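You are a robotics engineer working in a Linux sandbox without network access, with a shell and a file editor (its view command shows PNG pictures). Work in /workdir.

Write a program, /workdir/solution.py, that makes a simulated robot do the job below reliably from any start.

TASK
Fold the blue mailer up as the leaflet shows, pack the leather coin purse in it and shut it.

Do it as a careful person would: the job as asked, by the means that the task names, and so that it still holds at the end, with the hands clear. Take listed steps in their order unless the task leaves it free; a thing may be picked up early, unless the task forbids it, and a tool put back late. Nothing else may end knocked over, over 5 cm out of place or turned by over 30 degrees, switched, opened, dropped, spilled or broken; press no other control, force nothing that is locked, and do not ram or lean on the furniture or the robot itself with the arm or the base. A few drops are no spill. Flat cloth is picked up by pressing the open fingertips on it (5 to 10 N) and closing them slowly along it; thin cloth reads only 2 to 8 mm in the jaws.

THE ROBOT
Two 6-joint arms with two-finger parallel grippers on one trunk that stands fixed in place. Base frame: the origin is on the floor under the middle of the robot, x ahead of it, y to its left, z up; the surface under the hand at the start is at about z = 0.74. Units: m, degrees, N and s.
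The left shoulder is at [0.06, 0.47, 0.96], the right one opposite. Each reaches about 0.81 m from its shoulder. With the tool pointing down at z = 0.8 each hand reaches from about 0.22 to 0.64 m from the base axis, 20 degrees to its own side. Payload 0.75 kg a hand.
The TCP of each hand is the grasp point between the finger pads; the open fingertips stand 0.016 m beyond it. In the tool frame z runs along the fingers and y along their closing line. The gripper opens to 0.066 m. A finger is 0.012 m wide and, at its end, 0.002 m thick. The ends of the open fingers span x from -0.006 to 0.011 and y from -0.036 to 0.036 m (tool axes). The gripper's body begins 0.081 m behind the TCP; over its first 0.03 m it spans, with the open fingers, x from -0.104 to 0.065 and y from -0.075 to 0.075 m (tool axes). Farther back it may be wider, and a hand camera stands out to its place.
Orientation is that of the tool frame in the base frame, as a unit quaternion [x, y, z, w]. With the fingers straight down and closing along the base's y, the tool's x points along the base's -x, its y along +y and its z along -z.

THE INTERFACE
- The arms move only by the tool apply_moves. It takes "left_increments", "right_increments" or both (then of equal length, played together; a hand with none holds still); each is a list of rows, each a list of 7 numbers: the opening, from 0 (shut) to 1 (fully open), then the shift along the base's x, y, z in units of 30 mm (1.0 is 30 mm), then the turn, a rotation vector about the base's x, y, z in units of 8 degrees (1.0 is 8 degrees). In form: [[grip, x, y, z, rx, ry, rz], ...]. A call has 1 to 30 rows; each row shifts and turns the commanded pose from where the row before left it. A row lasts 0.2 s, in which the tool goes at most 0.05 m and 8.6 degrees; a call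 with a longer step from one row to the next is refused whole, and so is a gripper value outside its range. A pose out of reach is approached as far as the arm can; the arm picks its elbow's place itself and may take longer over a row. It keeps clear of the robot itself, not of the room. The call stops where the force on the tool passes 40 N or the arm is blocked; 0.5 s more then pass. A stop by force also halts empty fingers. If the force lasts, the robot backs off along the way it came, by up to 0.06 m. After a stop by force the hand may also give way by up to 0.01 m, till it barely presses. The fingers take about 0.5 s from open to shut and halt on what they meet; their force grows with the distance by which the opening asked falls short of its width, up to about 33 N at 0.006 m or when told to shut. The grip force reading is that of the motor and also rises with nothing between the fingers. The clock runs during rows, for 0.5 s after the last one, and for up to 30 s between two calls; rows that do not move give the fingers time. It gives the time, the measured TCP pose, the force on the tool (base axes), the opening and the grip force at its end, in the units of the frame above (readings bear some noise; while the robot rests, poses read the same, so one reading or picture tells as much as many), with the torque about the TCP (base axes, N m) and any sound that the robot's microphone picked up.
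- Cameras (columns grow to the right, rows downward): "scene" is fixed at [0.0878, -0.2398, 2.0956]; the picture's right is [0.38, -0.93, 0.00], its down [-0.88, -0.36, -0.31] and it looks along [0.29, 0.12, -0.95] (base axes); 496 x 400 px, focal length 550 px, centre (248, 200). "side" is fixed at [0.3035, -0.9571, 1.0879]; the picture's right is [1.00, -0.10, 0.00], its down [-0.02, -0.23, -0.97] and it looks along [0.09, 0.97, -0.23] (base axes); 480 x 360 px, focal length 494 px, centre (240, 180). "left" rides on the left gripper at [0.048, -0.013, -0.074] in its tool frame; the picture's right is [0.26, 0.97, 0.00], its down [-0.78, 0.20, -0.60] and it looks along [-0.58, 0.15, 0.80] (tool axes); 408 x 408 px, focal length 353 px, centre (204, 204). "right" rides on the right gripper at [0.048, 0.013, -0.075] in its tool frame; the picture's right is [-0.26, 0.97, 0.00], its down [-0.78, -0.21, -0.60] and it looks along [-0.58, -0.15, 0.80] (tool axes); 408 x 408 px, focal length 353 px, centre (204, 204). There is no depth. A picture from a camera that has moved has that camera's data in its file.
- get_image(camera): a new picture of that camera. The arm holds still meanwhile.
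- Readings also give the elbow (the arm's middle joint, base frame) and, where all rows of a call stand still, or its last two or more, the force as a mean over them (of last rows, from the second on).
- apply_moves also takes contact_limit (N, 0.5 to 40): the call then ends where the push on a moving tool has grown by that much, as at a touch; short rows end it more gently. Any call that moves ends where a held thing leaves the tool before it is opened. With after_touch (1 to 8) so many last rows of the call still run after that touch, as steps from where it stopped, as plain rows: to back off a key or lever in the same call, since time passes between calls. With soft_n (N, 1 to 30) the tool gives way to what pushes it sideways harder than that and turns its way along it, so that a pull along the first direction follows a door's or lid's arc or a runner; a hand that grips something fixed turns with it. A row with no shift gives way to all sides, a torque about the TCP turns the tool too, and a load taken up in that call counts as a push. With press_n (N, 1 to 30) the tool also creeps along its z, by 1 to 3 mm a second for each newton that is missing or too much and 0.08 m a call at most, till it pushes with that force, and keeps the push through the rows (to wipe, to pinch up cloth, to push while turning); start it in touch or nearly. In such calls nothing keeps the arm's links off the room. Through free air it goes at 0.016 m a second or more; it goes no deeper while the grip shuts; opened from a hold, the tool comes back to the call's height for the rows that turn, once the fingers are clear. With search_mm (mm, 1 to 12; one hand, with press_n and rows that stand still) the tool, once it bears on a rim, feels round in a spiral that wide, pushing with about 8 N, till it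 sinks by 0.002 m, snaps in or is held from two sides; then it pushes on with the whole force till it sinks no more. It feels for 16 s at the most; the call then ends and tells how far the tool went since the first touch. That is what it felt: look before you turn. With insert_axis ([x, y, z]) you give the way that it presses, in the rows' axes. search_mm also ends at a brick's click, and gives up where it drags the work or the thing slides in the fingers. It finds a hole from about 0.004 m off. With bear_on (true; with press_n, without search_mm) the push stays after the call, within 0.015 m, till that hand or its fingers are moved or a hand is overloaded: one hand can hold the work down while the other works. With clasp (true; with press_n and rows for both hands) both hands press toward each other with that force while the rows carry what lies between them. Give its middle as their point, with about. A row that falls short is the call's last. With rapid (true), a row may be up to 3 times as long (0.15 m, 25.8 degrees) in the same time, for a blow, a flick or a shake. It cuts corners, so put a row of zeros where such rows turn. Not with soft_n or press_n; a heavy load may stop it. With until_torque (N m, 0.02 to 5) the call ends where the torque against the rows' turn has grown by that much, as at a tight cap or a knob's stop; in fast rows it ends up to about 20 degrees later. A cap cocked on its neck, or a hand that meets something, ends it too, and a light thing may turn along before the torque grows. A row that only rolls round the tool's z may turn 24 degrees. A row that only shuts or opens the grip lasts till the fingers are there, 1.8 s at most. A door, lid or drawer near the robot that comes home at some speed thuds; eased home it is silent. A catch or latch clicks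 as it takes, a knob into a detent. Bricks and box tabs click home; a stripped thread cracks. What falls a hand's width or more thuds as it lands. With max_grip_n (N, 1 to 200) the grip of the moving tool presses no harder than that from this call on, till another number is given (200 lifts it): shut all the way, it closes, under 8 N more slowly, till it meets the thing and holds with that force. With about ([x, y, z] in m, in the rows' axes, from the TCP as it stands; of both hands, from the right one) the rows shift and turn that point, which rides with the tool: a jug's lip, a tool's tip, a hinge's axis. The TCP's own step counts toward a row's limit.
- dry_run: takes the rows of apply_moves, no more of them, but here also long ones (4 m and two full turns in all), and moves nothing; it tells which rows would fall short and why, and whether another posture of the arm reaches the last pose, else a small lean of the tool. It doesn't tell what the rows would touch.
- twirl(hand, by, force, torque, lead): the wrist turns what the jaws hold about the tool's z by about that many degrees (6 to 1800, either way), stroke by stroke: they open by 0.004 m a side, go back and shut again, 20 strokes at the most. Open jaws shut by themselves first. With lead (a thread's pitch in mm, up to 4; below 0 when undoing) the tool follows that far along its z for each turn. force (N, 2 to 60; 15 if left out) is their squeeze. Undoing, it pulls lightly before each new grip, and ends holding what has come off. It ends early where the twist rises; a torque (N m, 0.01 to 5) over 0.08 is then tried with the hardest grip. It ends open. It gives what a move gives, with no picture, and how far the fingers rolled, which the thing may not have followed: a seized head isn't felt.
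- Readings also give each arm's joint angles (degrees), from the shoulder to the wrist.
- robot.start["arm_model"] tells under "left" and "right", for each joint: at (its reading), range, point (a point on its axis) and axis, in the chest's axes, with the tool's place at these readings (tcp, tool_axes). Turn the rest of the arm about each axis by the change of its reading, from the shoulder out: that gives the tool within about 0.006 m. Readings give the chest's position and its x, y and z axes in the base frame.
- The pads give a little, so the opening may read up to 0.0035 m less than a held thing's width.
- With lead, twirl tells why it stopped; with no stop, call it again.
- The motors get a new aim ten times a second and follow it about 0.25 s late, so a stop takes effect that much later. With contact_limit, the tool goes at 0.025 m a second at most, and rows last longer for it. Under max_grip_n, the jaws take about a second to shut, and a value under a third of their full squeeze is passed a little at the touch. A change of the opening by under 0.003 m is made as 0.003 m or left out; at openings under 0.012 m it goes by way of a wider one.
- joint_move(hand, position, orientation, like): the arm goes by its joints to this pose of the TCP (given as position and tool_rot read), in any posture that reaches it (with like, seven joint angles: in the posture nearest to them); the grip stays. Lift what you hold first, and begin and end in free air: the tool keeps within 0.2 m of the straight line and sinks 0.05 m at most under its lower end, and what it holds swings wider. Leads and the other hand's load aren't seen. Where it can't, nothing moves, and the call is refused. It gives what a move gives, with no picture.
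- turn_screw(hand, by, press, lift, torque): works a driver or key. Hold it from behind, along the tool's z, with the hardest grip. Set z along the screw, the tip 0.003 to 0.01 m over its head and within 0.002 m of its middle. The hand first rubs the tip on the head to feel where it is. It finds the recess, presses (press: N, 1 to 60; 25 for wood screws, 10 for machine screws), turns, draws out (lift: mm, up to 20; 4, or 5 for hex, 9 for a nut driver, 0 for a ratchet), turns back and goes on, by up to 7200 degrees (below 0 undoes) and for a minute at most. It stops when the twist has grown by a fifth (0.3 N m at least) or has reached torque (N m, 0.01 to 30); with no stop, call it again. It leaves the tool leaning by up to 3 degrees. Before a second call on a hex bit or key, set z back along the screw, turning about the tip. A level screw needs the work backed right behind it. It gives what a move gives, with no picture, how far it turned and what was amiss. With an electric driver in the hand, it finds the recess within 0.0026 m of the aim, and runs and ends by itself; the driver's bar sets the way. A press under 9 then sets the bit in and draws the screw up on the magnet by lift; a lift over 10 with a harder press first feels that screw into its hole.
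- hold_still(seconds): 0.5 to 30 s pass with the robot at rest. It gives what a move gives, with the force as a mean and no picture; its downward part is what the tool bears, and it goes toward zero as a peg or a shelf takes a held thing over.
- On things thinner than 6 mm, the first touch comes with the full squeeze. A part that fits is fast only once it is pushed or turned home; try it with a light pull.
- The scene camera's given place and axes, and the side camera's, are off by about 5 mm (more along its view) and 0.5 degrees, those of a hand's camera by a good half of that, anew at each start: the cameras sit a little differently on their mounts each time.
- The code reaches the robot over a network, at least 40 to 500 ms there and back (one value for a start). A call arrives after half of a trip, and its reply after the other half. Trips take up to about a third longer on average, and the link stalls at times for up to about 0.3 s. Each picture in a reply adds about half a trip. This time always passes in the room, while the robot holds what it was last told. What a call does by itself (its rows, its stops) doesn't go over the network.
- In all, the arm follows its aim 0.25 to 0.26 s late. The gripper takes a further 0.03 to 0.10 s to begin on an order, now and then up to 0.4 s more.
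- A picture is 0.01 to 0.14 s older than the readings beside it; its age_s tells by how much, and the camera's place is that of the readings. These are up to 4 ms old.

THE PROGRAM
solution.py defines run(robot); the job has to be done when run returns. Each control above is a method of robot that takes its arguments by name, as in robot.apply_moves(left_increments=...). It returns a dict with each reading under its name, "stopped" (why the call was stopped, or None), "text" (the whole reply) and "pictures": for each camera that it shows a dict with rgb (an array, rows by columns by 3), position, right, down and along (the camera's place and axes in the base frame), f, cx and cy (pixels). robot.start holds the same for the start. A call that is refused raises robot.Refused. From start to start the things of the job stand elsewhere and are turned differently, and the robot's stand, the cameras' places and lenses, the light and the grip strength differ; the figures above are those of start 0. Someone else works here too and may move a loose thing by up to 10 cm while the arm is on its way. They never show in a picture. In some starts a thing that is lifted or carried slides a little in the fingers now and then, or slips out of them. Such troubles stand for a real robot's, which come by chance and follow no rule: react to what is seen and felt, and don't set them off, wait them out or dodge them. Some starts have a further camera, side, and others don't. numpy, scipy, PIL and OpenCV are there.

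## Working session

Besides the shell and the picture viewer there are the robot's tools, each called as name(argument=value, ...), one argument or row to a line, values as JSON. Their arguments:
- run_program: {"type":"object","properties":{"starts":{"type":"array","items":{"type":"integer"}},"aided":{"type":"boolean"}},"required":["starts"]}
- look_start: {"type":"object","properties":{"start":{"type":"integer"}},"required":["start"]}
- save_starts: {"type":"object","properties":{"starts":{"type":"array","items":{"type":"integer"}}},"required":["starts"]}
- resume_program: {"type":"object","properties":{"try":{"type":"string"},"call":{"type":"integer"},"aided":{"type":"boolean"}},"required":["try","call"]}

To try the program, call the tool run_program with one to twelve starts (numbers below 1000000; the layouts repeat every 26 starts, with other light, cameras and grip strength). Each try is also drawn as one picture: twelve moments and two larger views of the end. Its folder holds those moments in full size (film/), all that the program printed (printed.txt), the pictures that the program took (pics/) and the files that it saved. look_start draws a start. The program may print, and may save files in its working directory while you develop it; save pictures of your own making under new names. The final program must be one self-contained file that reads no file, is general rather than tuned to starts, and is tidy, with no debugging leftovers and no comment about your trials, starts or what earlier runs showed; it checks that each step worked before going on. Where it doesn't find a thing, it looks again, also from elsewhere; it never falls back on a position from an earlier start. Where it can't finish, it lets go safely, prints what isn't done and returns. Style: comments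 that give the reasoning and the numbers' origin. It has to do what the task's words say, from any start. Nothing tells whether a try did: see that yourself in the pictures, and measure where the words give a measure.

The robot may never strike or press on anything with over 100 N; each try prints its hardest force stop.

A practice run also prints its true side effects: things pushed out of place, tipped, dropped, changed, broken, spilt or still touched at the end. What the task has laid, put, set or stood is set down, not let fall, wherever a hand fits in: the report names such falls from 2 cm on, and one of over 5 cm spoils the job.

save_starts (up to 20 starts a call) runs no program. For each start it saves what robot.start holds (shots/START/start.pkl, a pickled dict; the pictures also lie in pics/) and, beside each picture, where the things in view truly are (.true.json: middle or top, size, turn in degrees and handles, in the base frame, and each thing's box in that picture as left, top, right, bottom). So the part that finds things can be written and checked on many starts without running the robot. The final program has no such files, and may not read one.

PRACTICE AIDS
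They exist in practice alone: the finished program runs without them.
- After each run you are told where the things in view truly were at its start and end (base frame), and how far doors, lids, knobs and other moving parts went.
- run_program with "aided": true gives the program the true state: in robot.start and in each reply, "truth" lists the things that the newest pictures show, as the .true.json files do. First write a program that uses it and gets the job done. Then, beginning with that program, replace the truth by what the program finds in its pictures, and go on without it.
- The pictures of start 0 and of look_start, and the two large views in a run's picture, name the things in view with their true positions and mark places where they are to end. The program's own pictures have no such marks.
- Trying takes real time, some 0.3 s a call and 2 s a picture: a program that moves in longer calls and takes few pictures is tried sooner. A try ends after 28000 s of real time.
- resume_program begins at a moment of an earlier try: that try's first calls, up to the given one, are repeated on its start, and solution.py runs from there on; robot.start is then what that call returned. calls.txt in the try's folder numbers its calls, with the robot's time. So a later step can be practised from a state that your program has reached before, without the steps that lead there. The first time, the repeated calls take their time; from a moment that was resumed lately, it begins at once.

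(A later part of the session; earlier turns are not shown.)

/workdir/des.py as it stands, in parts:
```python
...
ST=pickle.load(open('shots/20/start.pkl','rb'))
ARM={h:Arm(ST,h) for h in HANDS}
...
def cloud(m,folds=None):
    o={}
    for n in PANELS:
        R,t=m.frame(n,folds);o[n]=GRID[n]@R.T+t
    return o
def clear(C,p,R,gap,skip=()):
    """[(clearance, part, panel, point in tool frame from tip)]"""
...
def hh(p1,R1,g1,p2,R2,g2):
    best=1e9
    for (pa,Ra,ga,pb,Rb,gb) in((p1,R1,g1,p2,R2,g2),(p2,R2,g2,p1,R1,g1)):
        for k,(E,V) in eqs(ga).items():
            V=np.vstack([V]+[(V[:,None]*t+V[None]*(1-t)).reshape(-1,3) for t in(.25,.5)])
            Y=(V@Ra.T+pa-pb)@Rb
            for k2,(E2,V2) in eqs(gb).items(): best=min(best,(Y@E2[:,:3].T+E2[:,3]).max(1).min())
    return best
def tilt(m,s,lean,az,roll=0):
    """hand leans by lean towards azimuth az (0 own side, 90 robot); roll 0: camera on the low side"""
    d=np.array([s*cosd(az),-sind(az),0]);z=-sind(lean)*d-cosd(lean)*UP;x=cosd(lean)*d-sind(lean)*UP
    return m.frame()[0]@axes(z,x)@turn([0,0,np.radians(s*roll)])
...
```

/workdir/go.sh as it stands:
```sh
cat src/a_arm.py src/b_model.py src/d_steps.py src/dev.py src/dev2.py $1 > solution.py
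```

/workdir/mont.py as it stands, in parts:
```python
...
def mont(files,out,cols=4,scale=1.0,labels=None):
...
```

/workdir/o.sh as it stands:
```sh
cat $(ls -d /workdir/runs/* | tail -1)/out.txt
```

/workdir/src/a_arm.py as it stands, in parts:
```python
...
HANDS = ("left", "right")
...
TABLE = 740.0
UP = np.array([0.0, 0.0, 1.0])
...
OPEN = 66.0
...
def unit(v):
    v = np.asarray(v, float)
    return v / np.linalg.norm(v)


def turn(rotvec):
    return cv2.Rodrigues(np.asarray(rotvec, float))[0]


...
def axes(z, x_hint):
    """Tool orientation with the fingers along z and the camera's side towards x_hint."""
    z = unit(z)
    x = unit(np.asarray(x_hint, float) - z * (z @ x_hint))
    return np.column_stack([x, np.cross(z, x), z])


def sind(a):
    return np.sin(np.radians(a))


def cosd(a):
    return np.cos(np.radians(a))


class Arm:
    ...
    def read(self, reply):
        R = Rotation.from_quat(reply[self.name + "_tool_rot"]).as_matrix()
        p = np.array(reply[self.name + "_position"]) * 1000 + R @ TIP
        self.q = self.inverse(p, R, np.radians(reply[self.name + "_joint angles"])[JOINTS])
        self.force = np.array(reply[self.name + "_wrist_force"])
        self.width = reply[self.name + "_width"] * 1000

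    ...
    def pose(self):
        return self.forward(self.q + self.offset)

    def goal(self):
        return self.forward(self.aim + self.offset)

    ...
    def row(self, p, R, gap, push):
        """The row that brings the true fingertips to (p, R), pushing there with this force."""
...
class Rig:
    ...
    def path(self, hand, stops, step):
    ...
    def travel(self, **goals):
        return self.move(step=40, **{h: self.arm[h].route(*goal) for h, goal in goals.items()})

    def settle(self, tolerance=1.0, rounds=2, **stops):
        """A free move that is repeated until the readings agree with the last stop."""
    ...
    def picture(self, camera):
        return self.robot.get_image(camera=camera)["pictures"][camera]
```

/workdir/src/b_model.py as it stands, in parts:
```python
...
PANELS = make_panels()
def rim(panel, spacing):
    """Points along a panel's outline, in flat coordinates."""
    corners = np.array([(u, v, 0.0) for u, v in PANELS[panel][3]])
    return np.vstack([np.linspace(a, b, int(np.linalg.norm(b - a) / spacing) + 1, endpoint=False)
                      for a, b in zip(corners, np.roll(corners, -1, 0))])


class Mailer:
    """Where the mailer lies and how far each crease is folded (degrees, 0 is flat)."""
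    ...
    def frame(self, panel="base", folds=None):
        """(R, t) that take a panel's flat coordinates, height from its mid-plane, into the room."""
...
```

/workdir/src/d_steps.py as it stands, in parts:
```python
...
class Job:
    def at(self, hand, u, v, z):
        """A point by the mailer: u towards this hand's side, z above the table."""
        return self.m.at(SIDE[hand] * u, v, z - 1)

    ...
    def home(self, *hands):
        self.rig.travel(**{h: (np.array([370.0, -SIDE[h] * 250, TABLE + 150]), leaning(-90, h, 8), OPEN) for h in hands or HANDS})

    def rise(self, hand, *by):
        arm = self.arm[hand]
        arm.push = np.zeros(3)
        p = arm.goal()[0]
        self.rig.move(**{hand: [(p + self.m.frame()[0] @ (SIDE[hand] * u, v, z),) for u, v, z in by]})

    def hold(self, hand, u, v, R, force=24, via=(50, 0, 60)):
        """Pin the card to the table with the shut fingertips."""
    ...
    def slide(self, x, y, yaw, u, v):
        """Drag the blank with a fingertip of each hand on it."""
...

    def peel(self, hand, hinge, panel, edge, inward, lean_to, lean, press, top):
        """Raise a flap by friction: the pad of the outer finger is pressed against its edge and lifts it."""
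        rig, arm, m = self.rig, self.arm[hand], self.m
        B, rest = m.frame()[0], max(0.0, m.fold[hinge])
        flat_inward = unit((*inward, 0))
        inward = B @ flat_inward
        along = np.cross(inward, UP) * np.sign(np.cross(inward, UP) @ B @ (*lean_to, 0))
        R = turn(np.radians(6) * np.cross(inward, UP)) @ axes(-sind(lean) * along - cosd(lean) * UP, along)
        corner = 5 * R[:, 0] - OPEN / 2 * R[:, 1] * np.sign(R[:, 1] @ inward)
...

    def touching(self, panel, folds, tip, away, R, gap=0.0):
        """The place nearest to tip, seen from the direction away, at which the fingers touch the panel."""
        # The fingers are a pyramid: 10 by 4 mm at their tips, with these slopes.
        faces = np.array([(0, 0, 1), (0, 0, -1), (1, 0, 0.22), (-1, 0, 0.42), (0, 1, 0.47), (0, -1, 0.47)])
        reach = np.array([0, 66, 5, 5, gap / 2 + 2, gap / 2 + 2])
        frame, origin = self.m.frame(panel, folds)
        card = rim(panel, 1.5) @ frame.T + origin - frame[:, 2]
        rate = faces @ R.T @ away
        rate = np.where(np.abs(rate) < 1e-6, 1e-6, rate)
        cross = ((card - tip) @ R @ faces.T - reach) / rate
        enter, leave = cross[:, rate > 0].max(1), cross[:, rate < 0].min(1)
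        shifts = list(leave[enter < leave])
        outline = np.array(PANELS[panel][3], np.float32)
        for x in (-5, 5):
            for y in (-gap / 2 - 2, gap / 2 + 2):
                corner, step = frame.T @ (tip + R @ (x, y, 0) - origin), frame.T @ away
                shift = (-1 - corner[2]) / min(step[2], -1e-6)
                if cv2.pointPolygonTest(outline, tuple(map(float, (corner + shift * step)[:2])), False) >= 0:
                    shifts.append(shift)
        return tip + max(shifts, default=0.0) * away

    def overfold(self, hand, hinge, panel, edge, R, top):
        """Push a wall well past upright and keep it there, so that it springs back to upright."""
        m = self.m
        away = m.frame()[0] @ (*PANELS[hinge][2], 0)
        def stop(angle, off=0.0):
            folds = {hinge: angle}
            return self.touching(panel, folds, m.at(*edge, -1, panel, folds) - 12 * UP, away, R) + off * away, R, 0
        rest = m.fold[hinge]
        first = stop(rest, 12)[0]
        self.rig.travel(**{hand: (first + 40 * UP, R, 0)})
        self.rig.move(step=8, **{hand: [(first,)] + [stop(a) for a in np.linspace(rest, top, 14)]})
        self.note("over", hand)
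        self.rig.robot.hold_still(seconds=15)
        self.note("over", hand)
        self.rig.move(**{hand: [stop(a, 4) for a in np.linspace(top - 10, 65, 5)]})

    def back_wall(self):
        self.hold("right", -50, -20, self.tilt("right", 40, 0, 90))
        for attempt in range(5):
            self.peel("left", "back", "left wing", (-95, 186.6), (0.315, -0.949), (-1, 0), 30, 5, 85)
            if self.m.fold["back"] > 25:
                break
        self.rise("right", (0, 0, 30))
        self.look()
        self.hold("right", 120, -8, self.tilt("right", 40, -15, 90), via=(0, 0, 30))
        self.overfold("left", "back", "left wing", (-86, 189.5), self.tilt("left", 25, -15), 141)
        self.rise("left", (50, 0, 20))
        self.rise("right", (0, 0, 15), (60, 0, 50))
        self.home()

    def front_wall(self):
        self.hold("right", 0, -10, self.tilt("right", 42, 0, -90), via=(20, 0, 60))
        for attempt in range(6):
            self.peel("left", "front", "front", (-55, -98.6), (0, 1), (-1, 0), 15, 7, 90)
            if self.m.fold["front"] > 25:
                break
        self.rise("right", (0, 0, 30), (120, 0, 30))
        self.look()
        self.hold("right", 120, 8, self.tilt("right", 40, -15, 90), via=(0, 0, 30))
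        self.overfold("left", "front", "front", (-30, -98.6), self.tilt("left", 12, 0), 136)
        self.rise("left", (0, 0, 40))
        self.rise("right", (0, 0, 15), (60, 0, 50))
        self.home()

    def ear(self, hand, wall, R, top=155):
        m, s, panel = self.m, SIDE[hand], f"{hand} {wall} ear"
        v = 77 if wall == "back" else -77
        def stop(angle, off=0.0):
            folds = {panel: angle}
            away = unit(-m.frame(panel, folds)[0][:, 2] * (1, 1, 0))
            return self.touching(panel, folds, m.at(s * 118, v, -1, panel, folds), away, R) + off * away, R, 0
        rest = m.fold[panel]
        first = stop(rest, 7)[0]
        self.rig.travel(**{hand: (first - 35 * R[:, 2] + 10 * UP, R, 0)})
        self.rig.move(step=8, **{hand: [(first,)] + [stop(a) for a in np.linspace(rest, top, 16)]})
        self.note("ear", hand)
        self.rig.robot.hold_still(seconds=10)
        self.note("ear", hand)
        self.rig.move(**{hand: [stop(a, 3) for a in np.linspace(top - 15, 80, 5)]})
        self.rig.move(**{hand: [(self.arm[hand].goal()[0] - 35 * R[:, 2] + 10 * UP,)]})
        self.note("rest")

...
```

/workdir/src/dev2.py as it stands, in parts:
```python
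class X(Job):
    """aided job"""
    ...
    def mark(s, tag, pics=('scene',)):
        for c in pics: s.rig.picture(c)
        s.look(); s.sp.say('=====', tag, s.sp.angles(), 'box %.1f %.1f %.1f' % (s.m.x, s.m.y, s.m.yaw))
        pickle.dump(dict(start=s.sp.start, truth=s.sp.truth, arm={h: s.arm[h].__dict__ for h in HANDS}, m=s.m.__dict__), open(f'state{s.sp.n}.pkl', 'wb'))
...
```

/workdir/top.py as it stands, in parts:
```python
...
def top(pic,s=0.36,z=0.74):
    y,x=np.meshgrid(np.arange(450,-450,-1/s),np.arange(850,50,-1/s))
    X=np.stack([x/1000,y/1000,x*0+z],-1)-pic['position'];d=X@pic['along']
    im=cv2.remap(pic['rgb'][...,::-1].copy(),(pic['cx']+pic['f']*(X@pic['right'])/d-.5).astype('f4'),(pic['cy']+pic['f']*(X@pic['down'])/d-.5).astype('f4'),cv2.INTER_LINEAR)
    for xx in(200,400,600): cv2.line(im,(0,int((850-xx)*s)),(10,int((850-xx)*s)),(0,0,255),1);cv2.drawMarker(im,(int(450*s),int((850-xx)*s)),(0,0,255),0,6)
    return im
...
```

```bash
cd /workdir && cat top.py; cat mont.py; ls shots/8 shots/8/pics; cat shots/8/pics/*scene*.true.json | head -c 600
```

```text
import pickle,numpy as np,cv2
from mont import mont
def top(pic,s=0.36,z=0.74):
    y,x=np.meshgrid(np.arange(450,-450,-1/s),np.arange(850,50,-1/s))
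    X=np.stack([x/1000,y/1000,x*0+z],-1)-pic['position'];d=X@pic['along']
    im=cv2.remap(pic['rgb'][...,::-1].copy(),(pic['cx']+pic['f']*(X@pic['right'])/d-.5).astype('f4'),(pic['cy']+pic['f']*(X@pic['down'])/d-.5).astype('f4'),cv2.INTER_LINEAR)
    for xx in(200,400,600): cv2.line(im,(0,int((850-xx)*s)),(10,int((850-xx)*s)),(0,0,255),1);cv2.drawMarker(im,(int(450*s),int((850-xx)*s)),(0,0,255),0,6)
    return im
if __name__=='__main__':
    mont([top(pickle.load(open(f'shots/{i}/start.pkl','rb'))['pictures']['scene'],0.3) for i in range(26)],'v/a.png',6,1,list(map(str,range(26))))
import sys,cv2,numpy as np
def mont(files,out,cols=4,scale=1.0,labels=None):
    ims=[cv2.imread(f) if isinstance(f,str) else f for f in files]
    ims=[cv2.resize(i,None,fx=scale,fy=scale,interpolation=cv2.INTER_CUBIC if scale>1 else cv2.INTER_AREA) for i in ims if i is not None]
    h=max(i.shape[0] for i in ims);w=max(i.shape[1] for i in ims)
    rows=(len(ims)+cols-1)//cols
    M=np.zeros((rows*h,cols*w,3),np.uint8)
    for k,i in enumerate(ims):
        r,c=divmod(k,cols);M[r*h:r*h+i.shape[0],c*w:c*w+i.shape[1]]=i
        if labels: cv2.putText(M,str(labels[k]),(c*w+4,r*h+16),0,0.5,(0,255,255),1)
    cv2.imwrite(out,M)
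if __name__=='__main__':
    import os
    mont(sys.argv[4:],sys.argv[1],int(sys.argv[2]),float(sys.argv[3]),[os.path.basename(f)[:-4] for f in sys.argv[4:]])
shots/8:
pics
start.pkl

shots/8/pics:
000_left.json
000_left.png
000_left.true.json
000_right.json
000_right.png
000_right.true.json
000_scene.json
000_scene.png
000_scene.true.json
000_side.json
000_side.png
000_side.true.json
{"time_s": 0.0, "things": [{"name": "blue mailer", "centre": [0.266, 0.067, 0.741], "size": [0.174, 0.102, 0.002], "yaw": -118.0, "tilt": 0, "foot_top_z": [0.74, 0.742], "box": [168, 195, 248, 268]}, {"name": "leather coin purse", "centre": [0.379, -0.189, 0.752], "size": [0.104, 0.05, 0.024], "yaw": 18.0, "tilt": 0, "foot_top_z": [0.74, 0.764], "box": [314, 207, 337, 251]}, {"name": "blue mailer inside", "top": [0.269, 0.065, 0.742], "size": [0.132, 0.076], "yaw": -118.0}, {"name": "blue mailer left back ear", "centre": [0.38, 0.127, 0.741], "handles": [[0.385, 0.144, 0.741]], "moves": "turns
```

```bash
cd /workdir && python3 -c "
from top import *
S=[8,2,4,6,19,20]
mont([top(pickle.load(open(f'shots/{i}/start.pkl','rb'))['pictures']['scene'],0.55) for i in S],'v/a.png',3,1,list(map(str,S)))"
```

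```text
(no output)
```

View /workdir/v/a.png

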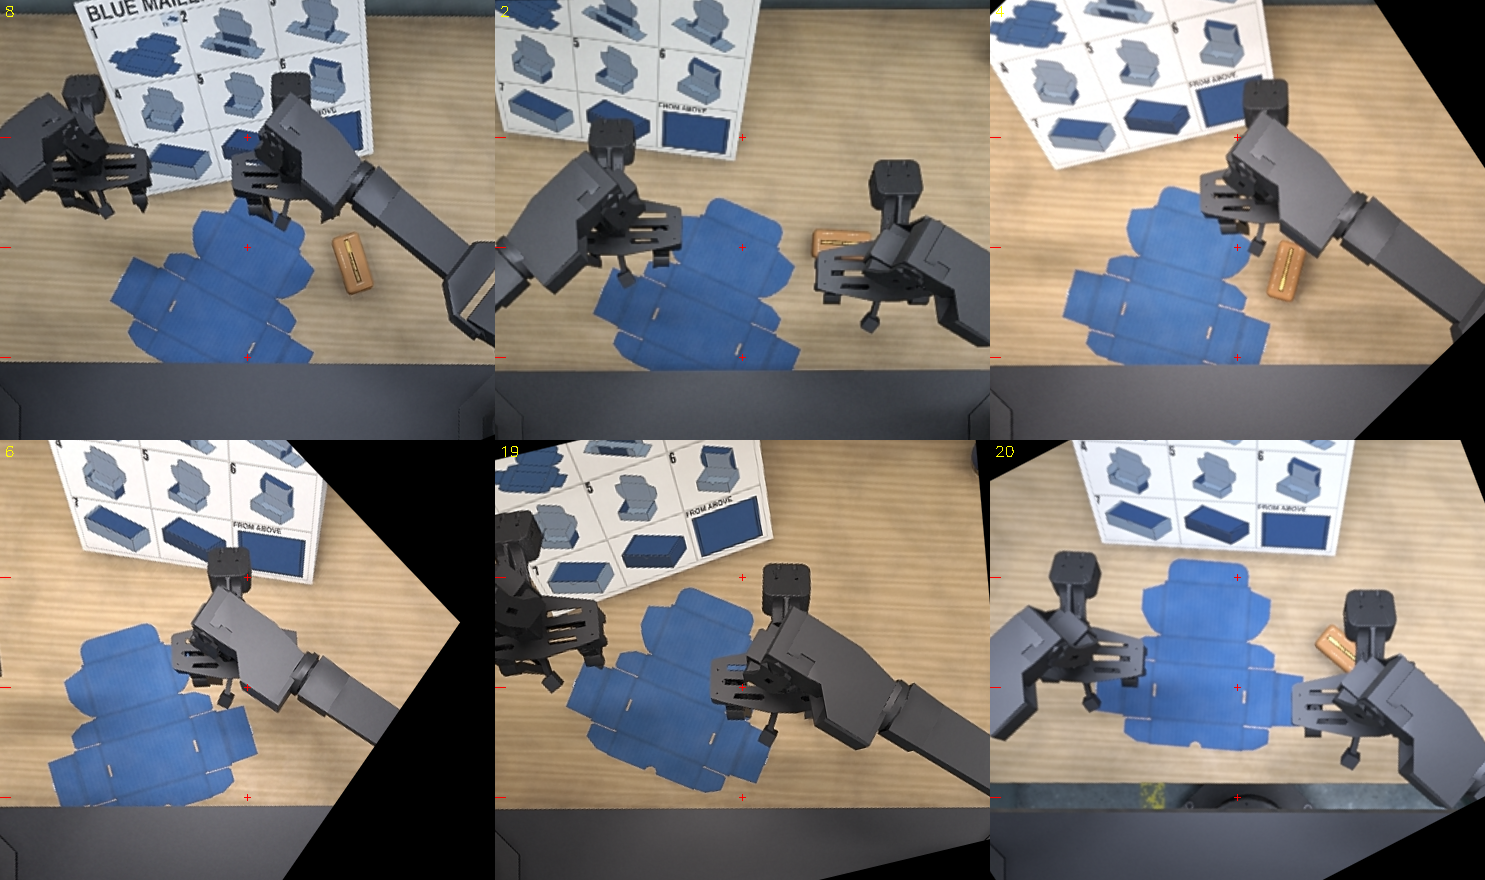

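```bash
cd /workdir
python3 - <<'EOF'
import pickle,json,numpy as np
exec(open('src/a_arm.py').read());exec(open('src/b_model.py').read())
o=[]
for i in range(26):
    T=json.load(open(f'shots/{i}/pics/000_scene.true.json'))['things'];b=[t for t in T if t['name']=='blue mailer'][0]
    m=Mailer(b['centre'][0]*1000,b['centre'][1]*1000,b['yaw'])
    P=np.vstack([rim(n,10)@m.frame(n)[0].T+m.frame(n)[1] for n in PANELS])
    o.append(f"{i}:({m.x:.0f},{m.y:.0f},{m.yaw:.0f}) {P[:,0].min():.0f}-{P[:,0].max():.0f}")
print('  '.join(o))
EOF
```

```text
0:(323,-42,-115) 192-564  1:(356,167,-78) 241-602  2:(253,78,-114) 123-495  3:(441,150,-82) 332-686  4:(264,137,-106) 143-510  5:(280,-20,-99) 169-525  6:(267,173,-74) 146-513  7:(302,35,-106) 181-548  8:(266,67,-118) 132-504  9:(394,106,-79) 280-640  10:(329,111,-99) 218-574  11:(384,115,-116) 252-624  12:(422,101,-62) 288-660  13:(418,100,-73) 296-664  14:(391,170,-100) 279-637  15:(320,-20,-35) 142-517  16:(262,115,-86) 158-505  17:(351,14,-87) 248-594  18:(368,188,-119) 234-605  19:(339,137,-112) 211-582  20:(383,64,-94) 279-626  21:(407,65,-110) 281-651  22:(364,147,-110) 238-608  23:(348,63,-48) 190-566  24:(294,42,-118) 160-532  25:(414,159,-134) 252-628
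```

```bash
cd /workdir && python3 - <<'EOF'
s=open('src/d_steps.py').read()
i=s.index('    def peel(');k=s.index('    def touching(')
new='''    def peel(self, hand, hinge, panel, edge, inward, lean_to, lean, top, bends={}):
        """Raise a flap that lies flat, by friction: a pad is pressed against its edge and takes it up."""
        rig, arm, m = self.rig, self.arm[hand], self.m
        flat_inward = unit((*inward, 0))
        inward = m.frame()[0] @ flat_inward
        R, corner = self.scoop(inward, lean_to, lean, 5, OPEN)
        outside = m.at(*edge, -1, panel) - 5 * inward - corner
        rig.travel(**{hand: (outside + 25 * UP, R, OPEN)})
        rig.move(step=8, **{hand: [(outside + 8 * UP,)]})
        rig.move(step=3, **{hand: [(outside - 3 * UP,)]})
        sink = (arm.pose()[0] - outside)[2] * UP
        def stop(angle, off=0.0):
            folds = {hinge: angle, **{name: m.fold[name] + min(angle, most) for name, most in bends.items()}}
            radial = m.frame(panel, folds)[0] @ flat_inward
            return m.at(*edge, -1, panel, folds) + (1.6 - off) * radial + sink - corner, R, OPEN, (0 if off else 5) * radial
        rig.move(step=2, wait=2, **{hand: [(stop(0)[0] - UP, R, OPEN, 5 * inward - UP)]})
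        self.note("engaged", hand)
        rig.move(step=5, **{hand: [stop(a) for a in [0.5, 1, 2, *np.arange(3, top + 1, 1.5)]]})
        self.note("peeled", hand)
        rig.move(**{hand: [stop(0.6 * top), stop(0.4 * top, 8)]})
        self.rise(hand, (0, 0, 25))

    def scoop(self, inward, lean_to, lean, roll, gap):
        """A hand whose outer pad faces inward, tipped up by roll, and where that pad's lowest corner is."""
        along = np.cross(inward, UP)
        R = turn(np.radians(roll) * along)
        along = along * np.sign(along @ self.m.frame()[0] @ (*lean_to, 0))
        R = R @ axes(-sind(lean) * along - cosd(lean) * UP, along)
        return R, 5 * R[:, 0] - gap / 2 * R[:, 1] * np.sign(R[:, 1] @ inward)

    def fold(self, hand, hinge, panel, edge, lean_to, lean, top, overlap, gap=OPEN, dwell=0, bends={}, load=0):
        """Fold a flap whose edge is already off the table, with a pad that reaches under that edge."""
        rig, m = self.rig, self.m
        rest = m.fold[hinge]
        inward = -m.frame()[0] @ (*PANELS[hinge][2], 0)
        overlap = min(overlap, m.at(*edge, -1, panel)[2] - TABLE - 1)
        def stop(angle, off=0.0):
            folds = {hinge: angle, **{name: m.fold[name] + np.clip(angle - rest, 0, most) for name, most in bends.items()}}
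            frame = m.frame(panel, folds)[0]
            slope = sum(folds.values())
            roll = np.interp(slope, (50, 80), (20, 0))
            R, corner = self.scoop(inward, lean_to, lean, roll, gap)
            down = max(slope, 90 - roll)
            tip = m.at(*edge, -1, panel, folds) + overlap * (cosd(down) * inward - sind(down) * UP)
            push = 0 if off else load * np.clip((angle - rest) / 12, 0, 1)
            return tip + (0.7 - off) * inward - corner, R, gap, push * unit(frame[:, 2] + 0.5 * cosd(min(slope, 90)) * inward)
        first, R = stop(rest, 7)[:2]
        rig.travel(**{hand: (first - (overlap + 20) * R[:, 2], R, gap)})
        rig.settle(**{hand: [(first - overlap * R[:, 2],)]})
        rig.move(step=5, **{hand: [(first,), stop(rest)]})
        self.note("under", hand)
        rig.move(step=12, **{hand: [stop(a) for a in np.arange(rest + 3, top, 4)] + [stop(top)]})
        self.note("folded", hand)
        if dwell:
            rig.robot.hold_still(seconds=dwell)
            self.note("folded", hand)
        back = max(rest, 0.5 * (top - 13))
        rig.move(**{hand: [stop(a, 2) for a in np.linspace(top - 5, back, 5)] + [stop(back, 8)]})
        p, R = self.arm[hand].goal()
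        rig.move(**{hand: [(p - (overlap + 25) * R[:, 2],)]})

'''
s=s[:i]+new+s[k:]
i=s.index('    def overfold(');k=s.index('    def ear(')
new='''    def back_wall(self):
        self.hold("right", -40, -20, self.tilt("right", 42))
        for attempt in range(5):
            if self.m.at(-80, 191, -1, "left wing")[2] < TABLE + 7:
                self.peel("left", "back", "left wing", (-88, 188.9), (0.315, -0.949), (-1, 0), 30, 27, {"lid": 13})
            else:
                self.fold("left", "back", "left wing", (-83, 191.5), (-1, 0), 40, 68, 12, dwell=3, bends={"lid": 13})
            self.look()
            self.note("rest")
            if self.m.fold["back"] > 25:
                break
        self.rise("right", (0, 0, 30))
        self.look()
        self.hold("right", 115, -8, self.tilt("right", 40, -15, 90), via=(0, 0, 30))
        self.fold("left", "back", "left wing", (-71, 191.5), (-1, 0), 40, 136, 30, dwell=20, bends={"lid": 13})
        self.rise("left", (50, 0, 20))
        self.rise("right", (0, 0, 15), (60, 0, 50))
        self.home()

    def crease_front(self):
        """Pin the front wall and tip the rest of the box up by the lid: the wall's edge then stays off the table."""
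        rig, m = self.rig, self.m
        self.hold("right", 18, -76, self.tilt("right", 42, 0, -90))
        self.look()
        m = self.m
        frame = m.frame("lid")[0]
        R = axes(frame @ (sind(60), -cosd(60), 0), -frame[:, 0])
        p, pivot, axis = m.at(-70, 152, 0, "lid"), m.at(0, -51.2, 0), m.frame()[0][:, 0]
        def stop(angle, gap=0):
            tip = turn(np.radians(angle) * axis)
            return pivot + tip @ (p - pivot), tip @ R, gap
        rig.travel(left=(p - 70 * R[:, 2], R, 40))
        rig.move(wait=1, left=[stop(0, 40)])
        rig.move(wait=4, left=[stop(0)])
        self.note("pinched", "left")
        rig.move(step=10, wait=10, left=[stop(a) for a in np.linspace(4, 40, 10)])
        self.note("tipped", "left")
        rig.move(step=10, left=[stop(a) for a in np.linspace(35, 18, 4)])
        self.rise("right", (0, 0, 25), (60, 0, 20))
        rig.move(step=10, left=[stop(a) for a in np.linspace(15, 0, 4)])
        rig.move(wait=3, left=[stop(0, 40)])
        rig.move(left=[(p - 70 * R[:, 2],)])
        self.look()
        self.note("creased")

    def front_wall(self):
        self.hold("right", 10, -5, self.tilt("right", 42, 0, -90), via=(20, 0, 50))
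        self.look()
        self.fold("left", "front", "front", (-38, -98.6), (-1, 0), 15, 80, 9, gap=40, dwell=3, load=4)
        self.rise("right", (0, 0, 40), (105, 0, 20))
        self.look()
        self.note("rest")
        self.hold("right", 115, 8, self.tilt("right", 40, -15, 90), via=(0, 0, 30))
        self.look()
        self.fold("left", "front", "front", (-30, -98.6), (-1, 0), 15, 138, 9, gap=24, dwell=20, load=4)
        self.rise("left", (0, 0, 20))
        self.rise("right", (0, 0, 15), (60, 0, 50))
        self.home()

'''
s=s[:i]+new+s[k:]
open('src/d_steps.py','w').write(s)
EOF
cat > dry.py <<'EOF'
"""design-time dry run: executes Job steps on a fake rig and reports clearances along the paths"""
exec(open('des.py').read());exec(open('src/d_steps.py').read())
class FakeRobot:
    start=ST
    def hold_still(s,**k): pass
class FakeRig(Rig):
    def __init__(s,job): super().__init__(FakeRobot());s.job=job;s.log=[]
    def move(s,step=20.,wait=0,limit=None,**stops):
        paths={h:s.path(h,v,step) for h,v in stops.items()}
        for k in range(max(map(len,paths.values()))):
            for h,p in paths.items():
                a=s.arm[h];t=p[min(k,len(p)-1)];a.row(*t);a.q=a.aim.copy()
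            s.log.append({h:(*s.arm[h].goal(),s.arm[h].gap,np.degrees(s.arm[h].aim),h in paths) for h in HANDS})
        return True
class D(Job):
    def __init__(s,m): s.m=m;s.rig=FakeRig(s);s.arm=s.rig.arm;s.home();s.rig.log=[];s.script=[];s.bent={}
    def look(s,*a,**k):
        if s.script: s.m.fold.update(s.script.pop(0))
    def note(s,tag,h=None):
        L=s.rig.log;s.rig.log=[]
        if not L: return
        hhm=min(hh(*r['left'][:3],*r['right'][:3]) for r in L[::2]+L[-1:]);txt=f"{tag:9s} hh{hhm:.0f}"
        for h in HANDS:
            M=[r[h] for r in L if r[h][4]]
            if M:
                Q=np.array([r[3] for r in M]);w=max(np.linalg.norm(r[0]-200*r[1][:,2]-ARM[h].points[1]) for r in M)
                txt+=f" | {h[0]} q4 {Q[:,3].min():.0f}..{Q[:,3].max():.0f} q5 {Q[:,4].min():.0f}..{Q[:,4].max():.0f} q6 {Q[:,5].min():.0f}..{Q[:,5].max():.0f} w{w:.0f}"
        print(txt)
        f=s.bent.get(tag);f=f.pop(0) if f else None
        for h in HANDS:
            c=clear(cloud(s.m,f),*L[-1][h][:3]);seen=set();c=[x for x in c if (x[2],x[1][0]) not in seen and not seen.add((x[2],x[1][0])) and x[0]<12]
            if c: print('      ',h[0],' '.join(f"{k}/{pn}:{d:.0f}" for d,k,pn,y in c[:5]))
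EOF
cat > t1.py <<'EOF'
exec(open('dry.py').read())
j=D(Mailer(330,40,-90));j.script=[{'back':7},{'back':33}];j.bent={'peeled':[{'back':27,'lid':13}],'folded':[{'back':68,'lid':13}]*2+[{'back':136,'lid':13}]}
j.back_wall();j.note('end')
j=D(Mailer(385,0,-90));j.m.fold.update(back=80,lid=3);j.script=[{},{'front':14},{},{'front':40}];j.bent={'folded':[{'front':80}]*2+[{'front':138}]}
j.crease_front();j.front_wall();j.note('end')
EOF
python3 t1.py
```

```text
hold      hh82 | r q4 14..69 q5 22..54 q6 -93..-65 w491
       r f+/base:-2
engaged   hh41 | l q4 12..41 q5 35..55 q6 -70..-63 w491
       l f+/left wing:-2 f-/lid:0 f+/tuck:9
       r f+/base:-2
peeled    hh42 | l q4 35..41 q5 35..40 q6 -70..-62 w486
       l f+/left wing:-1 f+/lid:1 f+/tuck:8
       r f+/base:-2
rest      hh43 | l q4 35..37 q5 39..42 q6 -65..-62 w484
       r f+/base:-2
under     hh60 | l q4 38..50 q5 49..69 q6 -84..-67 w537
       l f+/left wing:-1 f+/lid:-1 f+/tuck:5
       r f+/base:-2
folded    hh19 | l q4 49..55 q5 41..66 q6 -96..-81 w529
       l f+/left wing:-0 f+/lid:-0 f+/tuck:6
       r f+/base:-2 rail/back:11
rest      hh20 | l q4 47..53 q5 44..71 q6 -94..-80 w511
       r f+/base:-2
hold      hh71 | r q4 62..72 q5 23..39 q6 -88..-29 w489
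       r f-/right outer:-2 f-/right top:4 f-/right inner:6
under     hh112 | l q4 47..50 q5 64..70 q6 -82..-80 w515
       l f+/lid:-3 f+/tuck:-1 f+/left wing:0
       r f-/right outer:-2 f-/right top:4 f-/right inner:6
folded    hh106 | l q4 50..89 q5 25..64 q6 -123..-82 w505
       l rail/plate:5
       r f-/right outer:-2 f-/right top:4 f-/right inner:6
end       hh115 | l q4 8..84 q5 26..57 q6 -118..-62 w425 | r q4 8..69 q5 38..57 q6 -62..-32 w404
hold      hh156 | r q4 9..97 q5 25..57 q6 -59..149 w410
       r f-/front:-1 rail/right outer:9 rail/right front ear:10 rail/right top:11
pinched   hh90 | l q4 14..81 q5 53..59 q6 -115..-67 w463
       l f+/lid:-1 f+/left wing:-1
       r f-/front:-1 rail/right outer:9 rail/right front ear:10 rail/right top:11
tipped    hh77 | l q4 82..130 q5 37..52 q6 -187..-117 w457
       r f-/front:-1 rail/right outer:9 rail/right front ear:10 rail/right top:11
creased   hh77 | l q4 76..125 q5 37..59 q6 -181..-114 w463 | r q4 90..99 q5 25..28 q6 134..149 w408
       r f-/front:8 f+/right front ear:9
hold      hh106 | r q4 70..93 q5 29..31 q6 140..165 w462
       r f+/base:-1 cam/back:2 cam/right back ear:2 cam/lid:3 cam/right wing:4
under     hh24 | l q4 -31..70 q5 23..57 q6 -108..-0 w447
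       l f-/front:-1
       r f+/base:-1 cam/back:2 cam/right back ear:2 cam/lid:3 cam/right wing:4
folded    hh14 | l q4 -29..13 q5 23..44 q6 -45..-3 w479
       l f-/front:-0
       r f+/base:-1 cam/back:2 cam/right back ear:2 cam/lid:3 cam/right wing:4
rest      hh14 | l q4 -28..9 q5 25..40 q6 -41..-4 w470 | r q4 69..81 q5 30..34 q6 142..168 w460
       l rail/plate:1
hold      hh77 | r q4 58..81 q5 35..47 q6 -32..136 w438
       l rail/plate:1
       r f-/right outer:-2 f-/right top:4 f-/right inner:7
under     hh70 | l q4 -27..-26 q5 26..28 q6 -5..-4 w435
       l f-/front:-0
       r f-/right outer:-2 f-/right top:4 f-/right inner:7
folded    hh45 | l q4 -26..13 q5 26..47 q6 -46..-6 w503
       l rail/lid:1 rail/left wing:4 rail/tuck:6
       r f-/right outer:-2 f-/right top:4 f-/right inner:7
end       hh46 | l q4 -5..13 q5 32..57 q6 -62..-26 w501 | r q4 8..59 q5 46..57 q6 -62..-30 w436
```

```bash
cd /workdir && python3 - <<'EOF'
s=open('src/d_steps.py').read()
s=s.replace("bends={}, load=0):","bends={}, load=0, late_roll=0):").replace("(50, 80), (20, 0))","(50, 80), (20, late_roll))")
s=s.replace('gap=40, dwell=3, load=4)','gap=40, dwell=3, load=4, late_roll=12)').replace('gap=24, dwell=20, load=4)','gap=16, dwell=20, load=4, late_roll=15)')
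s=s.replace('self.hold("right", 10, -5,','self.hold("right", 20, -14,')
s=s.replace("R = axes(frame @ (sind(60), -cosd(60), 0), -frame[:, 0])","R = axes(frame @ (sind(65), -cosd(65), 0), frame[:, 0])")
open('src/d_steps.py','w').write(s)
EOF
sed -i '2,3d' t1.py; python3 t1.py; python3 -c "
exec(open('des.py').read());print(np.degrees(ARM['left'].limits))"
```

```text
hold      hh156 | r q4 9..97 q5 25..57 q6 -59..149 w410
       r f-/front:-1 rail/right outer:9 rail/right front ear:10 rail/right top:11
pinched   hh93 | l q4 10..88 q5 56..62 q6 -59..57 w458
       l f-/lid:-1 f-/left wing:-1
       r f-/front:-1 rail/right outer:9 rail/right front ear:10 rail/right top:11
tipped    hh80 | l q4 89..128 q5 45..55 q6 -9..54 w452
       r f-/front:-1 rail/right outer:9 rail/right front ear:10 rail/right top:11
creased   hh79 | l q4 83..125 q5 45..62 q6 -4..57 w458 | r q4 90..99 q5 25..28 q6 134..149 w408
       r f-/front:8 f+/right front ear:9
hold      hh113 | r q4 72..92 q5 29..31 q6 141..162 w449
       r f+/base:-2 rail/right top:9 rail/right outer:9 rail/right front ear:10 cam/right back ear:10
under     hh30 | l q4 -31..80 q5 23..61 q6 -2..55 w447
       l f-/front:-1
       r f+/base:-2 rail/right top:9 rail/right outer:9 rail/right front ear:10 cam/right back ear:10
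folded    hh14 | l q4 -29..-3 q5 23..33 q6 -31..-3 w457
       l f-/front:-1
       r f+/base:-2 rail/right front ear:3 f+/right front ear:7 f+/front:8 d405/right front ear:9
rest      hh15 | l q4 -28..-6 q5 25..32 q6 -28..-4 w452 | r q4 72..84 q5 29..34 q6 139..164 w446
       l rail/plate:1
hold      hh81 | r q4 58..83 q5 35..47 q6 -32..133 w438
       l rail/plate:1
       r f-/right outer:-2 f-/right top:4 f-/right inner:7
under     hh73 | l q4 -28..-26 q5 26..28 q6 -4..-3 w433
       l f-/front:-0
       r f-/right outer:-2 f-/right top:4 f-/right inner:7
folded    hh54 | l q4 -27..-8 q5 26..32 q6 -29..-5 w471
       l f-/front:10
       r f-/right outer:-2 f-/right top:4 f-/right inner:7
end       hh57 | l q4 -20..8 q5 28..57 q6 -62..-12 w469 | r q4 8..59 q5 46..57 q6 -62..-30 w436
[[-175.  175.]
 [-104.   70.]
 [   2.  178.]
 [-175.  175.]
 [-105.  126.]
 [-175.  175.]]
```

```bash
cd /workdir && sed -i 's/self.hold("right", 20, -14,/self.hold("right", 20, -11,/; s/15, 80, 9, gap=40/15, 76, 9, gap=40/' src/d_steps.py && cat > e20.py <<'EOF'
RESUME=('028_start20',17)
def run(robot):
    j=X(robot);j.rig.picture('scene')
    j.back_wall();j.mark('back')
    j.slide(400,0,-90,155,-15);j.home();j.mark('slid')
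    j.crease_front();j.mark('creased')
    j.front_wall();j.mark('front')
EOF
sh go.sh e20.py
```

```text
(no output)
```

resume_program(
  try="028_start20",
  call=17,
  aided=true,
)

```text
start 20: the program ran to its end; ended at 291 s after 102 calls; force stops 0; side effects: none; picture: runs/037_start20/film.png
truly, at the start (base frame, m): blue mailer middle [0.383, 0.064, 0.741], turned -94.0 degrees; leather coin purse middle [0.456, -0.198, 0.752], turned 50.0 degrees; blue mailer inside top [0.387, 0.063, 0.742], turned -94.0 degrees; blue mailer left outer wall middle [0.391, 0.174, 0.741], turned to -0.0 degrees (shut 90.0, open 0.0); blue mailer left wall top middle [0.393, 0.201, 0.741], turned to -0.0 degrees (shut 90.0, open 0.0); blue mailer left inner wall middle [0.395, 0.226, 0.741], turned to 0.0 degrees (shut 90.0, open 0.0); blue mailer left front ear middle [0.318, 0.175, 0.741], turned to -0.0 degrees (shut 90.0, open 0.0); blue mailer left back ear middle [0.464, 0.164, 0.741], turned to 0.0 degrees (shut 90.0, open 0.0); blue mailer front wall middle [0.309, 0.069, 0.741], turned to 0.0 degrees (shut 90.0, open 0.0); blue mailer back wall middle [0.458, 0.058, 0.741], turned to -0.0 degrees (shut 90.0, open 0.0); blue mailer left lid wing middle [0.54, 0.146, 0.741], turned to 0.0 degrees (shut 90.0, open 0.0); blue mailer lid middle [0.531, 0.052, 0.741], turned to -0.0 degrees (shut 90.0, open 0.0); blue mailer right outer wall middle [0.375, -0.047, 0.741], turned to -0.0 degrees (shut 90.0, open 0.0); blue mailer right front ear middle [0.302, -0.037, 0.741], turned to -0.0 degrees (shut 90.0, open 0.0); blue mailer right back ear middle [0.448, -0.048, 0.741], turned to 0.0 degrees (shut 90.0, open 0.0); blue mailer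 right inner wall middle [0.371, -0.099, 0.741], turned to 0.0 degrees (shut 90.0, open 0.0)
truly, at the end (base frame, m): blue mailer middle [0.391, -0.001, 0.741], turned -92.0 degrees; leather coin purse middle [0.499, -0.337, 0.752], turned 91.0 degrees; blue mailer inside top [0.395, -0.001, 0.743], turned -92.0 degrees; blue mailer right lid wing middle [0.444, -0.097, 0.839], turned to 8.5 degrees (shut 90.0, open 0.0); blue mailer right inner wall middle [0.385, -0.164, 0.742], turned to 0.1 degrees (shut 90.0, open 0.0); blue mailer left lid wing middle [0.452, 0.091, 0.839], turned to 0.1 degrees (shut 90.0, open 0.0); blue mailer left inner wall middle [0.396, 0.162, 0.741], turned to 0.1 degrees (shut 90.0, open 0.0); blue mailer right wall top middle [0.386, -0.139, 0.741], turned to 0.6 degrees (shut 90.0, open 0.0); blue mailer left wall top middle [0.395, 0.136, 0.741], turned to -0.1 degrees (shut 90.0, open 0.0); blue mailer left front ear middle [0.336, 0.107, 0.763], turned to -0.7 degrees (shut 90.0, open 0.0); blue mailer right front ear middle [0.329, -0.105, 0.763], turned to -0.7 degrees (shut 90.0, open 0.0); blue mailer right back ear middle [0.443, -0.109, 0.763], turned to -1.3 degrees (shut 90.0, open 0.0); blue mailer right outer wall middle [0.387, -0.112, 0.741], turned to -0.0 degrees (shut 90.0, open 0.0); blue mailer left outer wall middle [0.394, 0.11, 0.741], turned to 0.0 degrees (shut 90.0, open 0.0); blue mailer left back ear middle [0.45, 0.103, 0.763], turned to -1.3 degrees (shut 90.0, open 0.0); blue mailer tuck flap middle [0.447, -0.003, 0.908], turned to -1.2 degrees (shut 90.0, open 0.0)
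truly, parts that move: blue mailer left outer wall turns from 90 (shut) to 0 (open) degrees: -0 at the start, -0 to 0.6 on the way, 0 at the end; blue mailer left wall top turns from 90 (shut) to 0 (open) degrees: -0 at the start, -0.1 to -0 on the way, -0.1 at the end; blue mailer left inner wall turns from 90 (shut) to 0 (open) degrees: 0 at the start, 0 to 0.1 on the way, 0.1 at the end; blue mailer left front ear turns from 90 (shut) to 0 (open) degrees: -0 at the start, -7.7 to 0.1 on the way, -0.7 at the end; blue mailer left back ear turns from 90 (shut) to 0 (open) degrees: 0 at the start, -1.3 to 0 on the way, -1.3 at the end; blue mailer front wall turns from 90 (shut) to 0 (open) degrees: 0 at the start, 0 to 142 on the way, 73.6 at the end; blue mailer back wall turns from 90 (shut) to 0 (open) degrees: -0 at the start, -0 to 92.6 on the way, 78.6 at the end; blue mailer left lid wing turns from 90 (shut) to 0 (open) degrees: 0 at the start, 0 to 4 on the way, 0.1 at the end
```

```bash
cd /workdir && sh o.sh
```

```text
22 hold r at [-42.1 -19.2   3.8] err [-2.1  0.8  2.8] F [-7.  4. 20.] w0  | 351 11 -92.3 
26 engaged l at [-71.9 160.3   7.9] err [1.2 2.6 2.7] F [ 6. 21. -6.] w66  | 351 11 -92.4 
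27 peeled l at [-68.1 122.4  80.6] err [  5.  -10.1  -4.4] F [ 9. 15. -5.] w66 lid=2 | 351 10 -92.4 
29 rest  lid=2 | 351 10 -92.4 
33 engaged l at [-72.4 158.9   8. ] err [0.8 1.2 3.3] F [ 7. 23. -5.] w66 lid=3 | 351 10 -92.3 
34 peeled l at [-73.  127.9  81.2] err [ 0.1 -2.  -2.5] F [ 6. 17. -5.] w66 back=13 LW=4 lid=34 | 351 10 -92.2 
36 rest  lid=12 | 351 10 -92.3 
41 under l at [-79.4 161.   29.9] err [-0.2  6.   7.7] F [11. 27. -6.] w66 lid=15 | 350 10 -92.3 
42 folded l at [-80.7  35.2 130. ] err [-1.5  3.1  1. ] F [ 7. 14. -3.] w66 back=62 lid=32 | 350 10 -92.3 
43 folded l at [-80.7  35.2 130. ] err [-1.5  3.1  1. ] F [ 7. 14. -3.] w66 back=63 lid=31 | 350 10 -92.3 
45 rest  back=31 lid=14 | 350 10 -92.2 
50 hold r at [115.7  -4.8   2. ] err [0.7 3.2 1. ] F [-0. -2. 29.] w0 back=30 lid=14 | 349 8 -91.9 
55 under l at [-64.  123.4  78.5] err [3.2 4.3 4.1] F [ 9. 20. -4.] w66 back=31 lid=14 | 349 8 -92.0 
56 folded l at [-65.4 -70.8  61. ] err [1.8 5.6 4.4] F [2. 3. 4.] w66 lid=25 RW=-7 | 300 8 -88.1 
57 folded l at [-65.4 -70.8  61. ] err [1.8 5.6 4.4] F [2. 3. 4.] w66 lid=23 RW=-7 | 298 8 -87.9 
63 ===== back RW=9 box 348.6 7.9 -92.2
67 slid l at [-150.2   33.1    3.1] err [-1.8  2.3  2.1] F [ -4. -10.  11.] w0 back=79 RW=9 | 394 4 -90.7 
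67 slid r at [159.9  42.3   1.9] err [-1.6 -0.2  0.9] F [  5. -13.  12.] w0 back=79 RW=9 | 394 4 -90.7 
70 ===== slid RW=9 box 393.8 4.3 -90.6
76 hold r at [ 17.2 -75.8   2.2] err [-0.8  0.2  1.2] F [-6.  1. 19.] w0 back=79 lid=14 RW=9 | 394 4 -90.7 
80 pinched l at [-72.   55.6 101.3] err [-2.  -2.   0.5] F [-6. -9.  4.] w2 back=80 lid=13 | 394 4 -90.8 
81 tipped l at [-71.9 -27.2 146.3] err [-1.9  4.7 -1.2] F [ 3.  8. -8.] w2 back=78 front=38 lid=16 | 366 4 -89.3 38
86 creased  front=18 RW=9 | 392 3 -91.1 
87 ===== creased front=18 RW=9 box 392.2 2.6 -91.1
91 hold r at [ 19.1 -10.3   2. ] err [-0.9  0.7  1. ] F [-2. -1. 23.] w0 back=79 front=18 lid=14 RW=9 | 393 3 -91.1 
97 under l at [-34.9 -76.5  13.1] err [-1.7 -2.  -1.1] F [-11.  -5.   4.] w40 back=79 front=18 lid=14 RW=9 | 392 3 -91.0 
98 folded l at [-32.8 -42.   44.3] err [ 0.3 -0.3  0.6] F [-13. -12.   3.] w40 back=79 front=77 lid=14 RW=9 | 392 3 -91.0 
99 folded l at [-32.8 -42.   44.3] err [ 0.3 -0.3  0.6] F [-13. -12.   3.] w40 back=79 front=80 lid=14 RW=9 | 392 3 -91.0 
102 rest  back=79 front=43 lid=14 RW=9 | 390 -0 -91.0 
106 hold r at [112.6   8.2   1.9] err [-2.4  0.2  0.9] F [ 1. -3. 34.] w0 back=79 front=43 lid=14 RW=9 | 391 1 -91.0 
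111 under l at [-26.8 -76.5  26.8] err [-1.6 -0.7 -1.2] F [-12.  -7.   4.] w16 back=79 front=43 lid=14 RW=9 | 391 1 -90.9 
112 folded l at [-23.  -16.3  28.9] err [ 2.2 -1.  -1.8] F [-10. -13.   8.] w16 back=79 front=139 LFE=-2 lid=14 RFE=-4 RW=9 | 391 1 -91.1 
113 folded l at [-23.  -16.3  28.9] err [ 2.2 -1.  -1.8] F [-10. -13.   8.] w16 back=79 front=142 LFE=-8 lid=14 RFE=-8 RW=8 | 392 1 -91.3 
119 ===== front RW=8 box 390.7 -1.1 -91.9
```

```bash
cd /workdir && python3 - <<'EOF'
s=open('src/d_steps.py').read()
s=s.replace('''        rig.move(step=2, wait=2, **{hand: [(stop(0)[0] - UP, R, OPEN, 5 * inward - UP)]})
''','''        rig.move(step=3, **{hand: [(stop(0)[0], R, OPEN, 5 * inward - down * UP) for down in (10, 10, 8, 6, 4)]})
''')
s=s.replace('''        back = max(rest, 0.5 * (top - 13))
        rig.move(**{hand: [stop(a, 2) for a in np.linspace(top - 5, back, 5)] + [stop(back, 8)]})''','''        back = max(rest, 0.62 * (top - 13))
        rig.move(**{hand: [stop(a, 1) for a in np.linspace(top - 5, back, 5)] + [stop(back, 5)]})''')
i=s.index('    def back_wall(');k=s.index('    def front_wall(')
new='''    def on_lid(self, folds=None, gap=0, back=0.0):
        """The left hand's pinch on the lid, across the left wing."""
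        frame = self.m.frame("lid", folds)[0]
        R = axes(frame @ (sind(65), -cosd(65), 0), frame[:, 0] * self.lid_roll)
        return self.m.at(-66, 158, 0, "lid", folds) - back * R[:, 2], R, gap

    def pinch_lid(self):
        self.rig.travel(left=self.on_lid(gap=40, back=70))
        self.rig.move(wait=1, left=[self.on_lid(gap=40)])
        self.rig.move(wait=4, left=[self.on_lid()])
        self.note("pinched", "left")

    def back_wall(self):
        self.hold("right", -40, -20, self.tilt("right", 42))
        for attempt in range(5):
            if self.m.at(-80, 191, -1, "left wing")[2] < TABLE + 7:
                self.peel("left", "back", "left wing", (-88, 188.9), (0.315, -0.949), (-1, 0), 30, 21, {"lid": 13})
            else:
                self.fold("left", "back", "left wing", (-83, 191.5), (-1, 0), 40, 70, 12, dwell=3, bends={"lid": 16})
            self.look()
            self.note("rest")
            if self.m.fold["back"] + self.m.fold["lid"] > 38:
                break
        self.rise("right", (0, 0, 30))
        self.look()
        self.hold("right", 115, -8, self.tilt("right", 40, -15, 90), via=(0, 0, 30))
        self.look()
        self.lid_roll = -1
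        self.pinch_lid()
        lid = self.m.fold["lid"]
        self.rig.move(step=12, left=[self.on_lid({"back": a}) for a in np.linspace(self.m.fold["back"], 143, 24)])
        self.note("folded", "left")
        self.rig.robot.hold_still(seconds=20)
        self.note("folded", "left")
        self.rig.move(step=12, left=[self.on_lid({"back": a}) for a in np.linspace(135, 83, 10)])
        self.rig.move(wait=10, left=[self.on_lid({"back": 83, "lid": -0.7 * lid - 10})])
        self.note("straight", "left")
        folds = {"back": 83, "lid": 0}
        self.rig.move(left=[self.on_lid(folds)])
        self.rig.move(wait=3, left=[self.on_lid(folds, 40)])
        self.rig.move(left=[self.on_lid(folds, 40, 70)])
        self.rise("right", (0, 0, 15), (60, 0, 50))
        self.home()

    def crease_front(self):
        """Pin the front wall and tip the rest of the box up by the lid: the wall's edge then stays off the table."""
        rig = self.rig
        self.hold("right", 18, -76, self.tilt("right", 42, 0, -90))
        self.look()
        self.lid_roll = 1
        self.pinch_lid()
        p, R, _ = self.on_lid()
        pivot, axis = self.m.at(0, -51.2, 0), self.m.frame()[0][:, 0]
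        def stop(angle):
            tip = turn(np.radians(angle) * axis)
            return pivot + tip @ (p - pivot), tip @ R
        rig.move(step=10, wait=10, left=[stop(a) for a in np.linspace(4, 40, 10)])
        self.note("tipped", "left")
        rig.move(step=10, left=[stop(a) for a in np.linspace(35, 18, 4)])
        self.rise("right", (0, 0, 25), (60, 0, 20))
        rig.move(step=10, left=[stop(a) for a in np.linspace(15, 0, 4)])
        rig.move(wait=3, left=[self.on_lid(gap=40)])
        rig.move(left=[self.on_lid(gap=40, back=70)])
        self.look()
        self.note("creased")

'''
s=s[:i]+new+s[k:]
open('src/d_steps.py','w').write(s)
EOF
cat > t1.py <<'EOF'
exec(open('dry.py').read())
for x in(330,390):
  j=D(Mailer(x,40,-90));j.script=[{'back':31,'lid':12}];j.m.fold['lid']=10;j.bent={'folded':[{'back':70,'lid':26},{'back':143}],'straight':[{'back':83,'lid':-18}]}
  j.back_wall();j.note('end')
EOF
python3 t1.py
```

```text
hold      hh82 | r q4 14..69 q5 22..54 q6 -93..-65 w491
       r f+/base:-2
under     hh64 | l q4 14..50 q5 59..69 q6 -84..-65 w536
       l f+/left wing:-1 f+/lid:-1 f+/tuck:5
       r f+/base:-2
folded    hh18 | l q4 49..57 q5 38..66 q6 -97..-81 w529
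       l f+/left wing:-0 f+/lid:-0 f+/tuck:6
       r f+/base:-2 rail/lid:3 rail/back:10 rail/right wing:12
rest      hh20 | l q4 48..56 q5 39..61 q6 -97..-85 w467
       r f+/base:-2
hold      hh56 | r q4 62..72 q5 23..39 q6 -88..-29 w489
       r f-/right outer:-2 f-/right top:4 f-/right inner:6
pinched   hh131 | l q4 51..78 q5 64..84 q6 -85..-81 w511
       l f+/lid:-1 f+/left wing:-0
       r f-/right outer:-2 f-/right top:4 f-/right inner:6
folded    hh107 | l q4 78..163 q5 51..85 q6 -249..-81 w511
       l d405/plate:-48 body/plate:-29 rail/table:-6 f-/lid:-1 f-/left wing:-0
       r f-/right outer:-2 f-/right top:4 f-/right inner:6 f+/right back ear:11
straight  hh105 | l q4 84..161 q5 51..81 q6 -244..-108 w432
       l f-/lid:-1 f-/left wing:-1
       r f-/right outer:-2 f-/right top:4 f-/right inner:6
end       hh107 | l q4 8..93 q5 57..62 q6 -132..-62 w418 | r q4 8..69 q5 38..57 q6 -62..-32 w404
hold      hh83 | r q4 14..58 q5 29..54 q6 -87..-65 w524
       r f+/base:-2
under     hh59 | l q4 11..45 q5 59..82 q6 -74..-63 w591
       l f+/left wing:-1 f+/lid:-1 f+/tuck:5
       r f+/base:-2
folded    hh18 | l q4 45..52 q5 44..77 q6 -94..-74 w583
       l f+/left wing:-0 f+/lid:-0 f+/tuck:6
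       r f+/base:-2 rail/lid:3 rail/back:10 rail/right wing:12
rest      hh20 | l q4 45..51 q5 45..69 q6 -94..-81 w520
       r f+/base:-2
hold      hh56 | r q4 53..61 q5 29..45 q6 -81..-23 w522
       r f-/right outer:-2 f-/right top:4 f-/right inner:6
pinched   hh131 | l q4 48..75 q5 71..89 q6 -79..-68 w567
       l f+/lid:-1 f+/left wing:-0
       r f-/right outer:-2 f-/right top:4 f-/right inner:6
folded    hh107 | l q4 75..153 q5 51..83 q6 -246..-69 w566
       l rail/table:-6 f+/lid:-1 f+/left wing:-0
       r f-/right outer:-2 f-/right top:4 f-/right inner:6 f+/right back ear:11
straight  hh105 | l q4 78..151 q5 51..74 q6 -241..-99 w486
       l f-/lid:-1 f-/left wing:-1
       r f-/right outer:-2 f-/right top:4 f-/right inner:6
end       hh107 | l q4 8..85 q5 57..65 q6 -123..-62 w473 | r q4 8..60 q5 44..57 q6 -62..-25 w450
```

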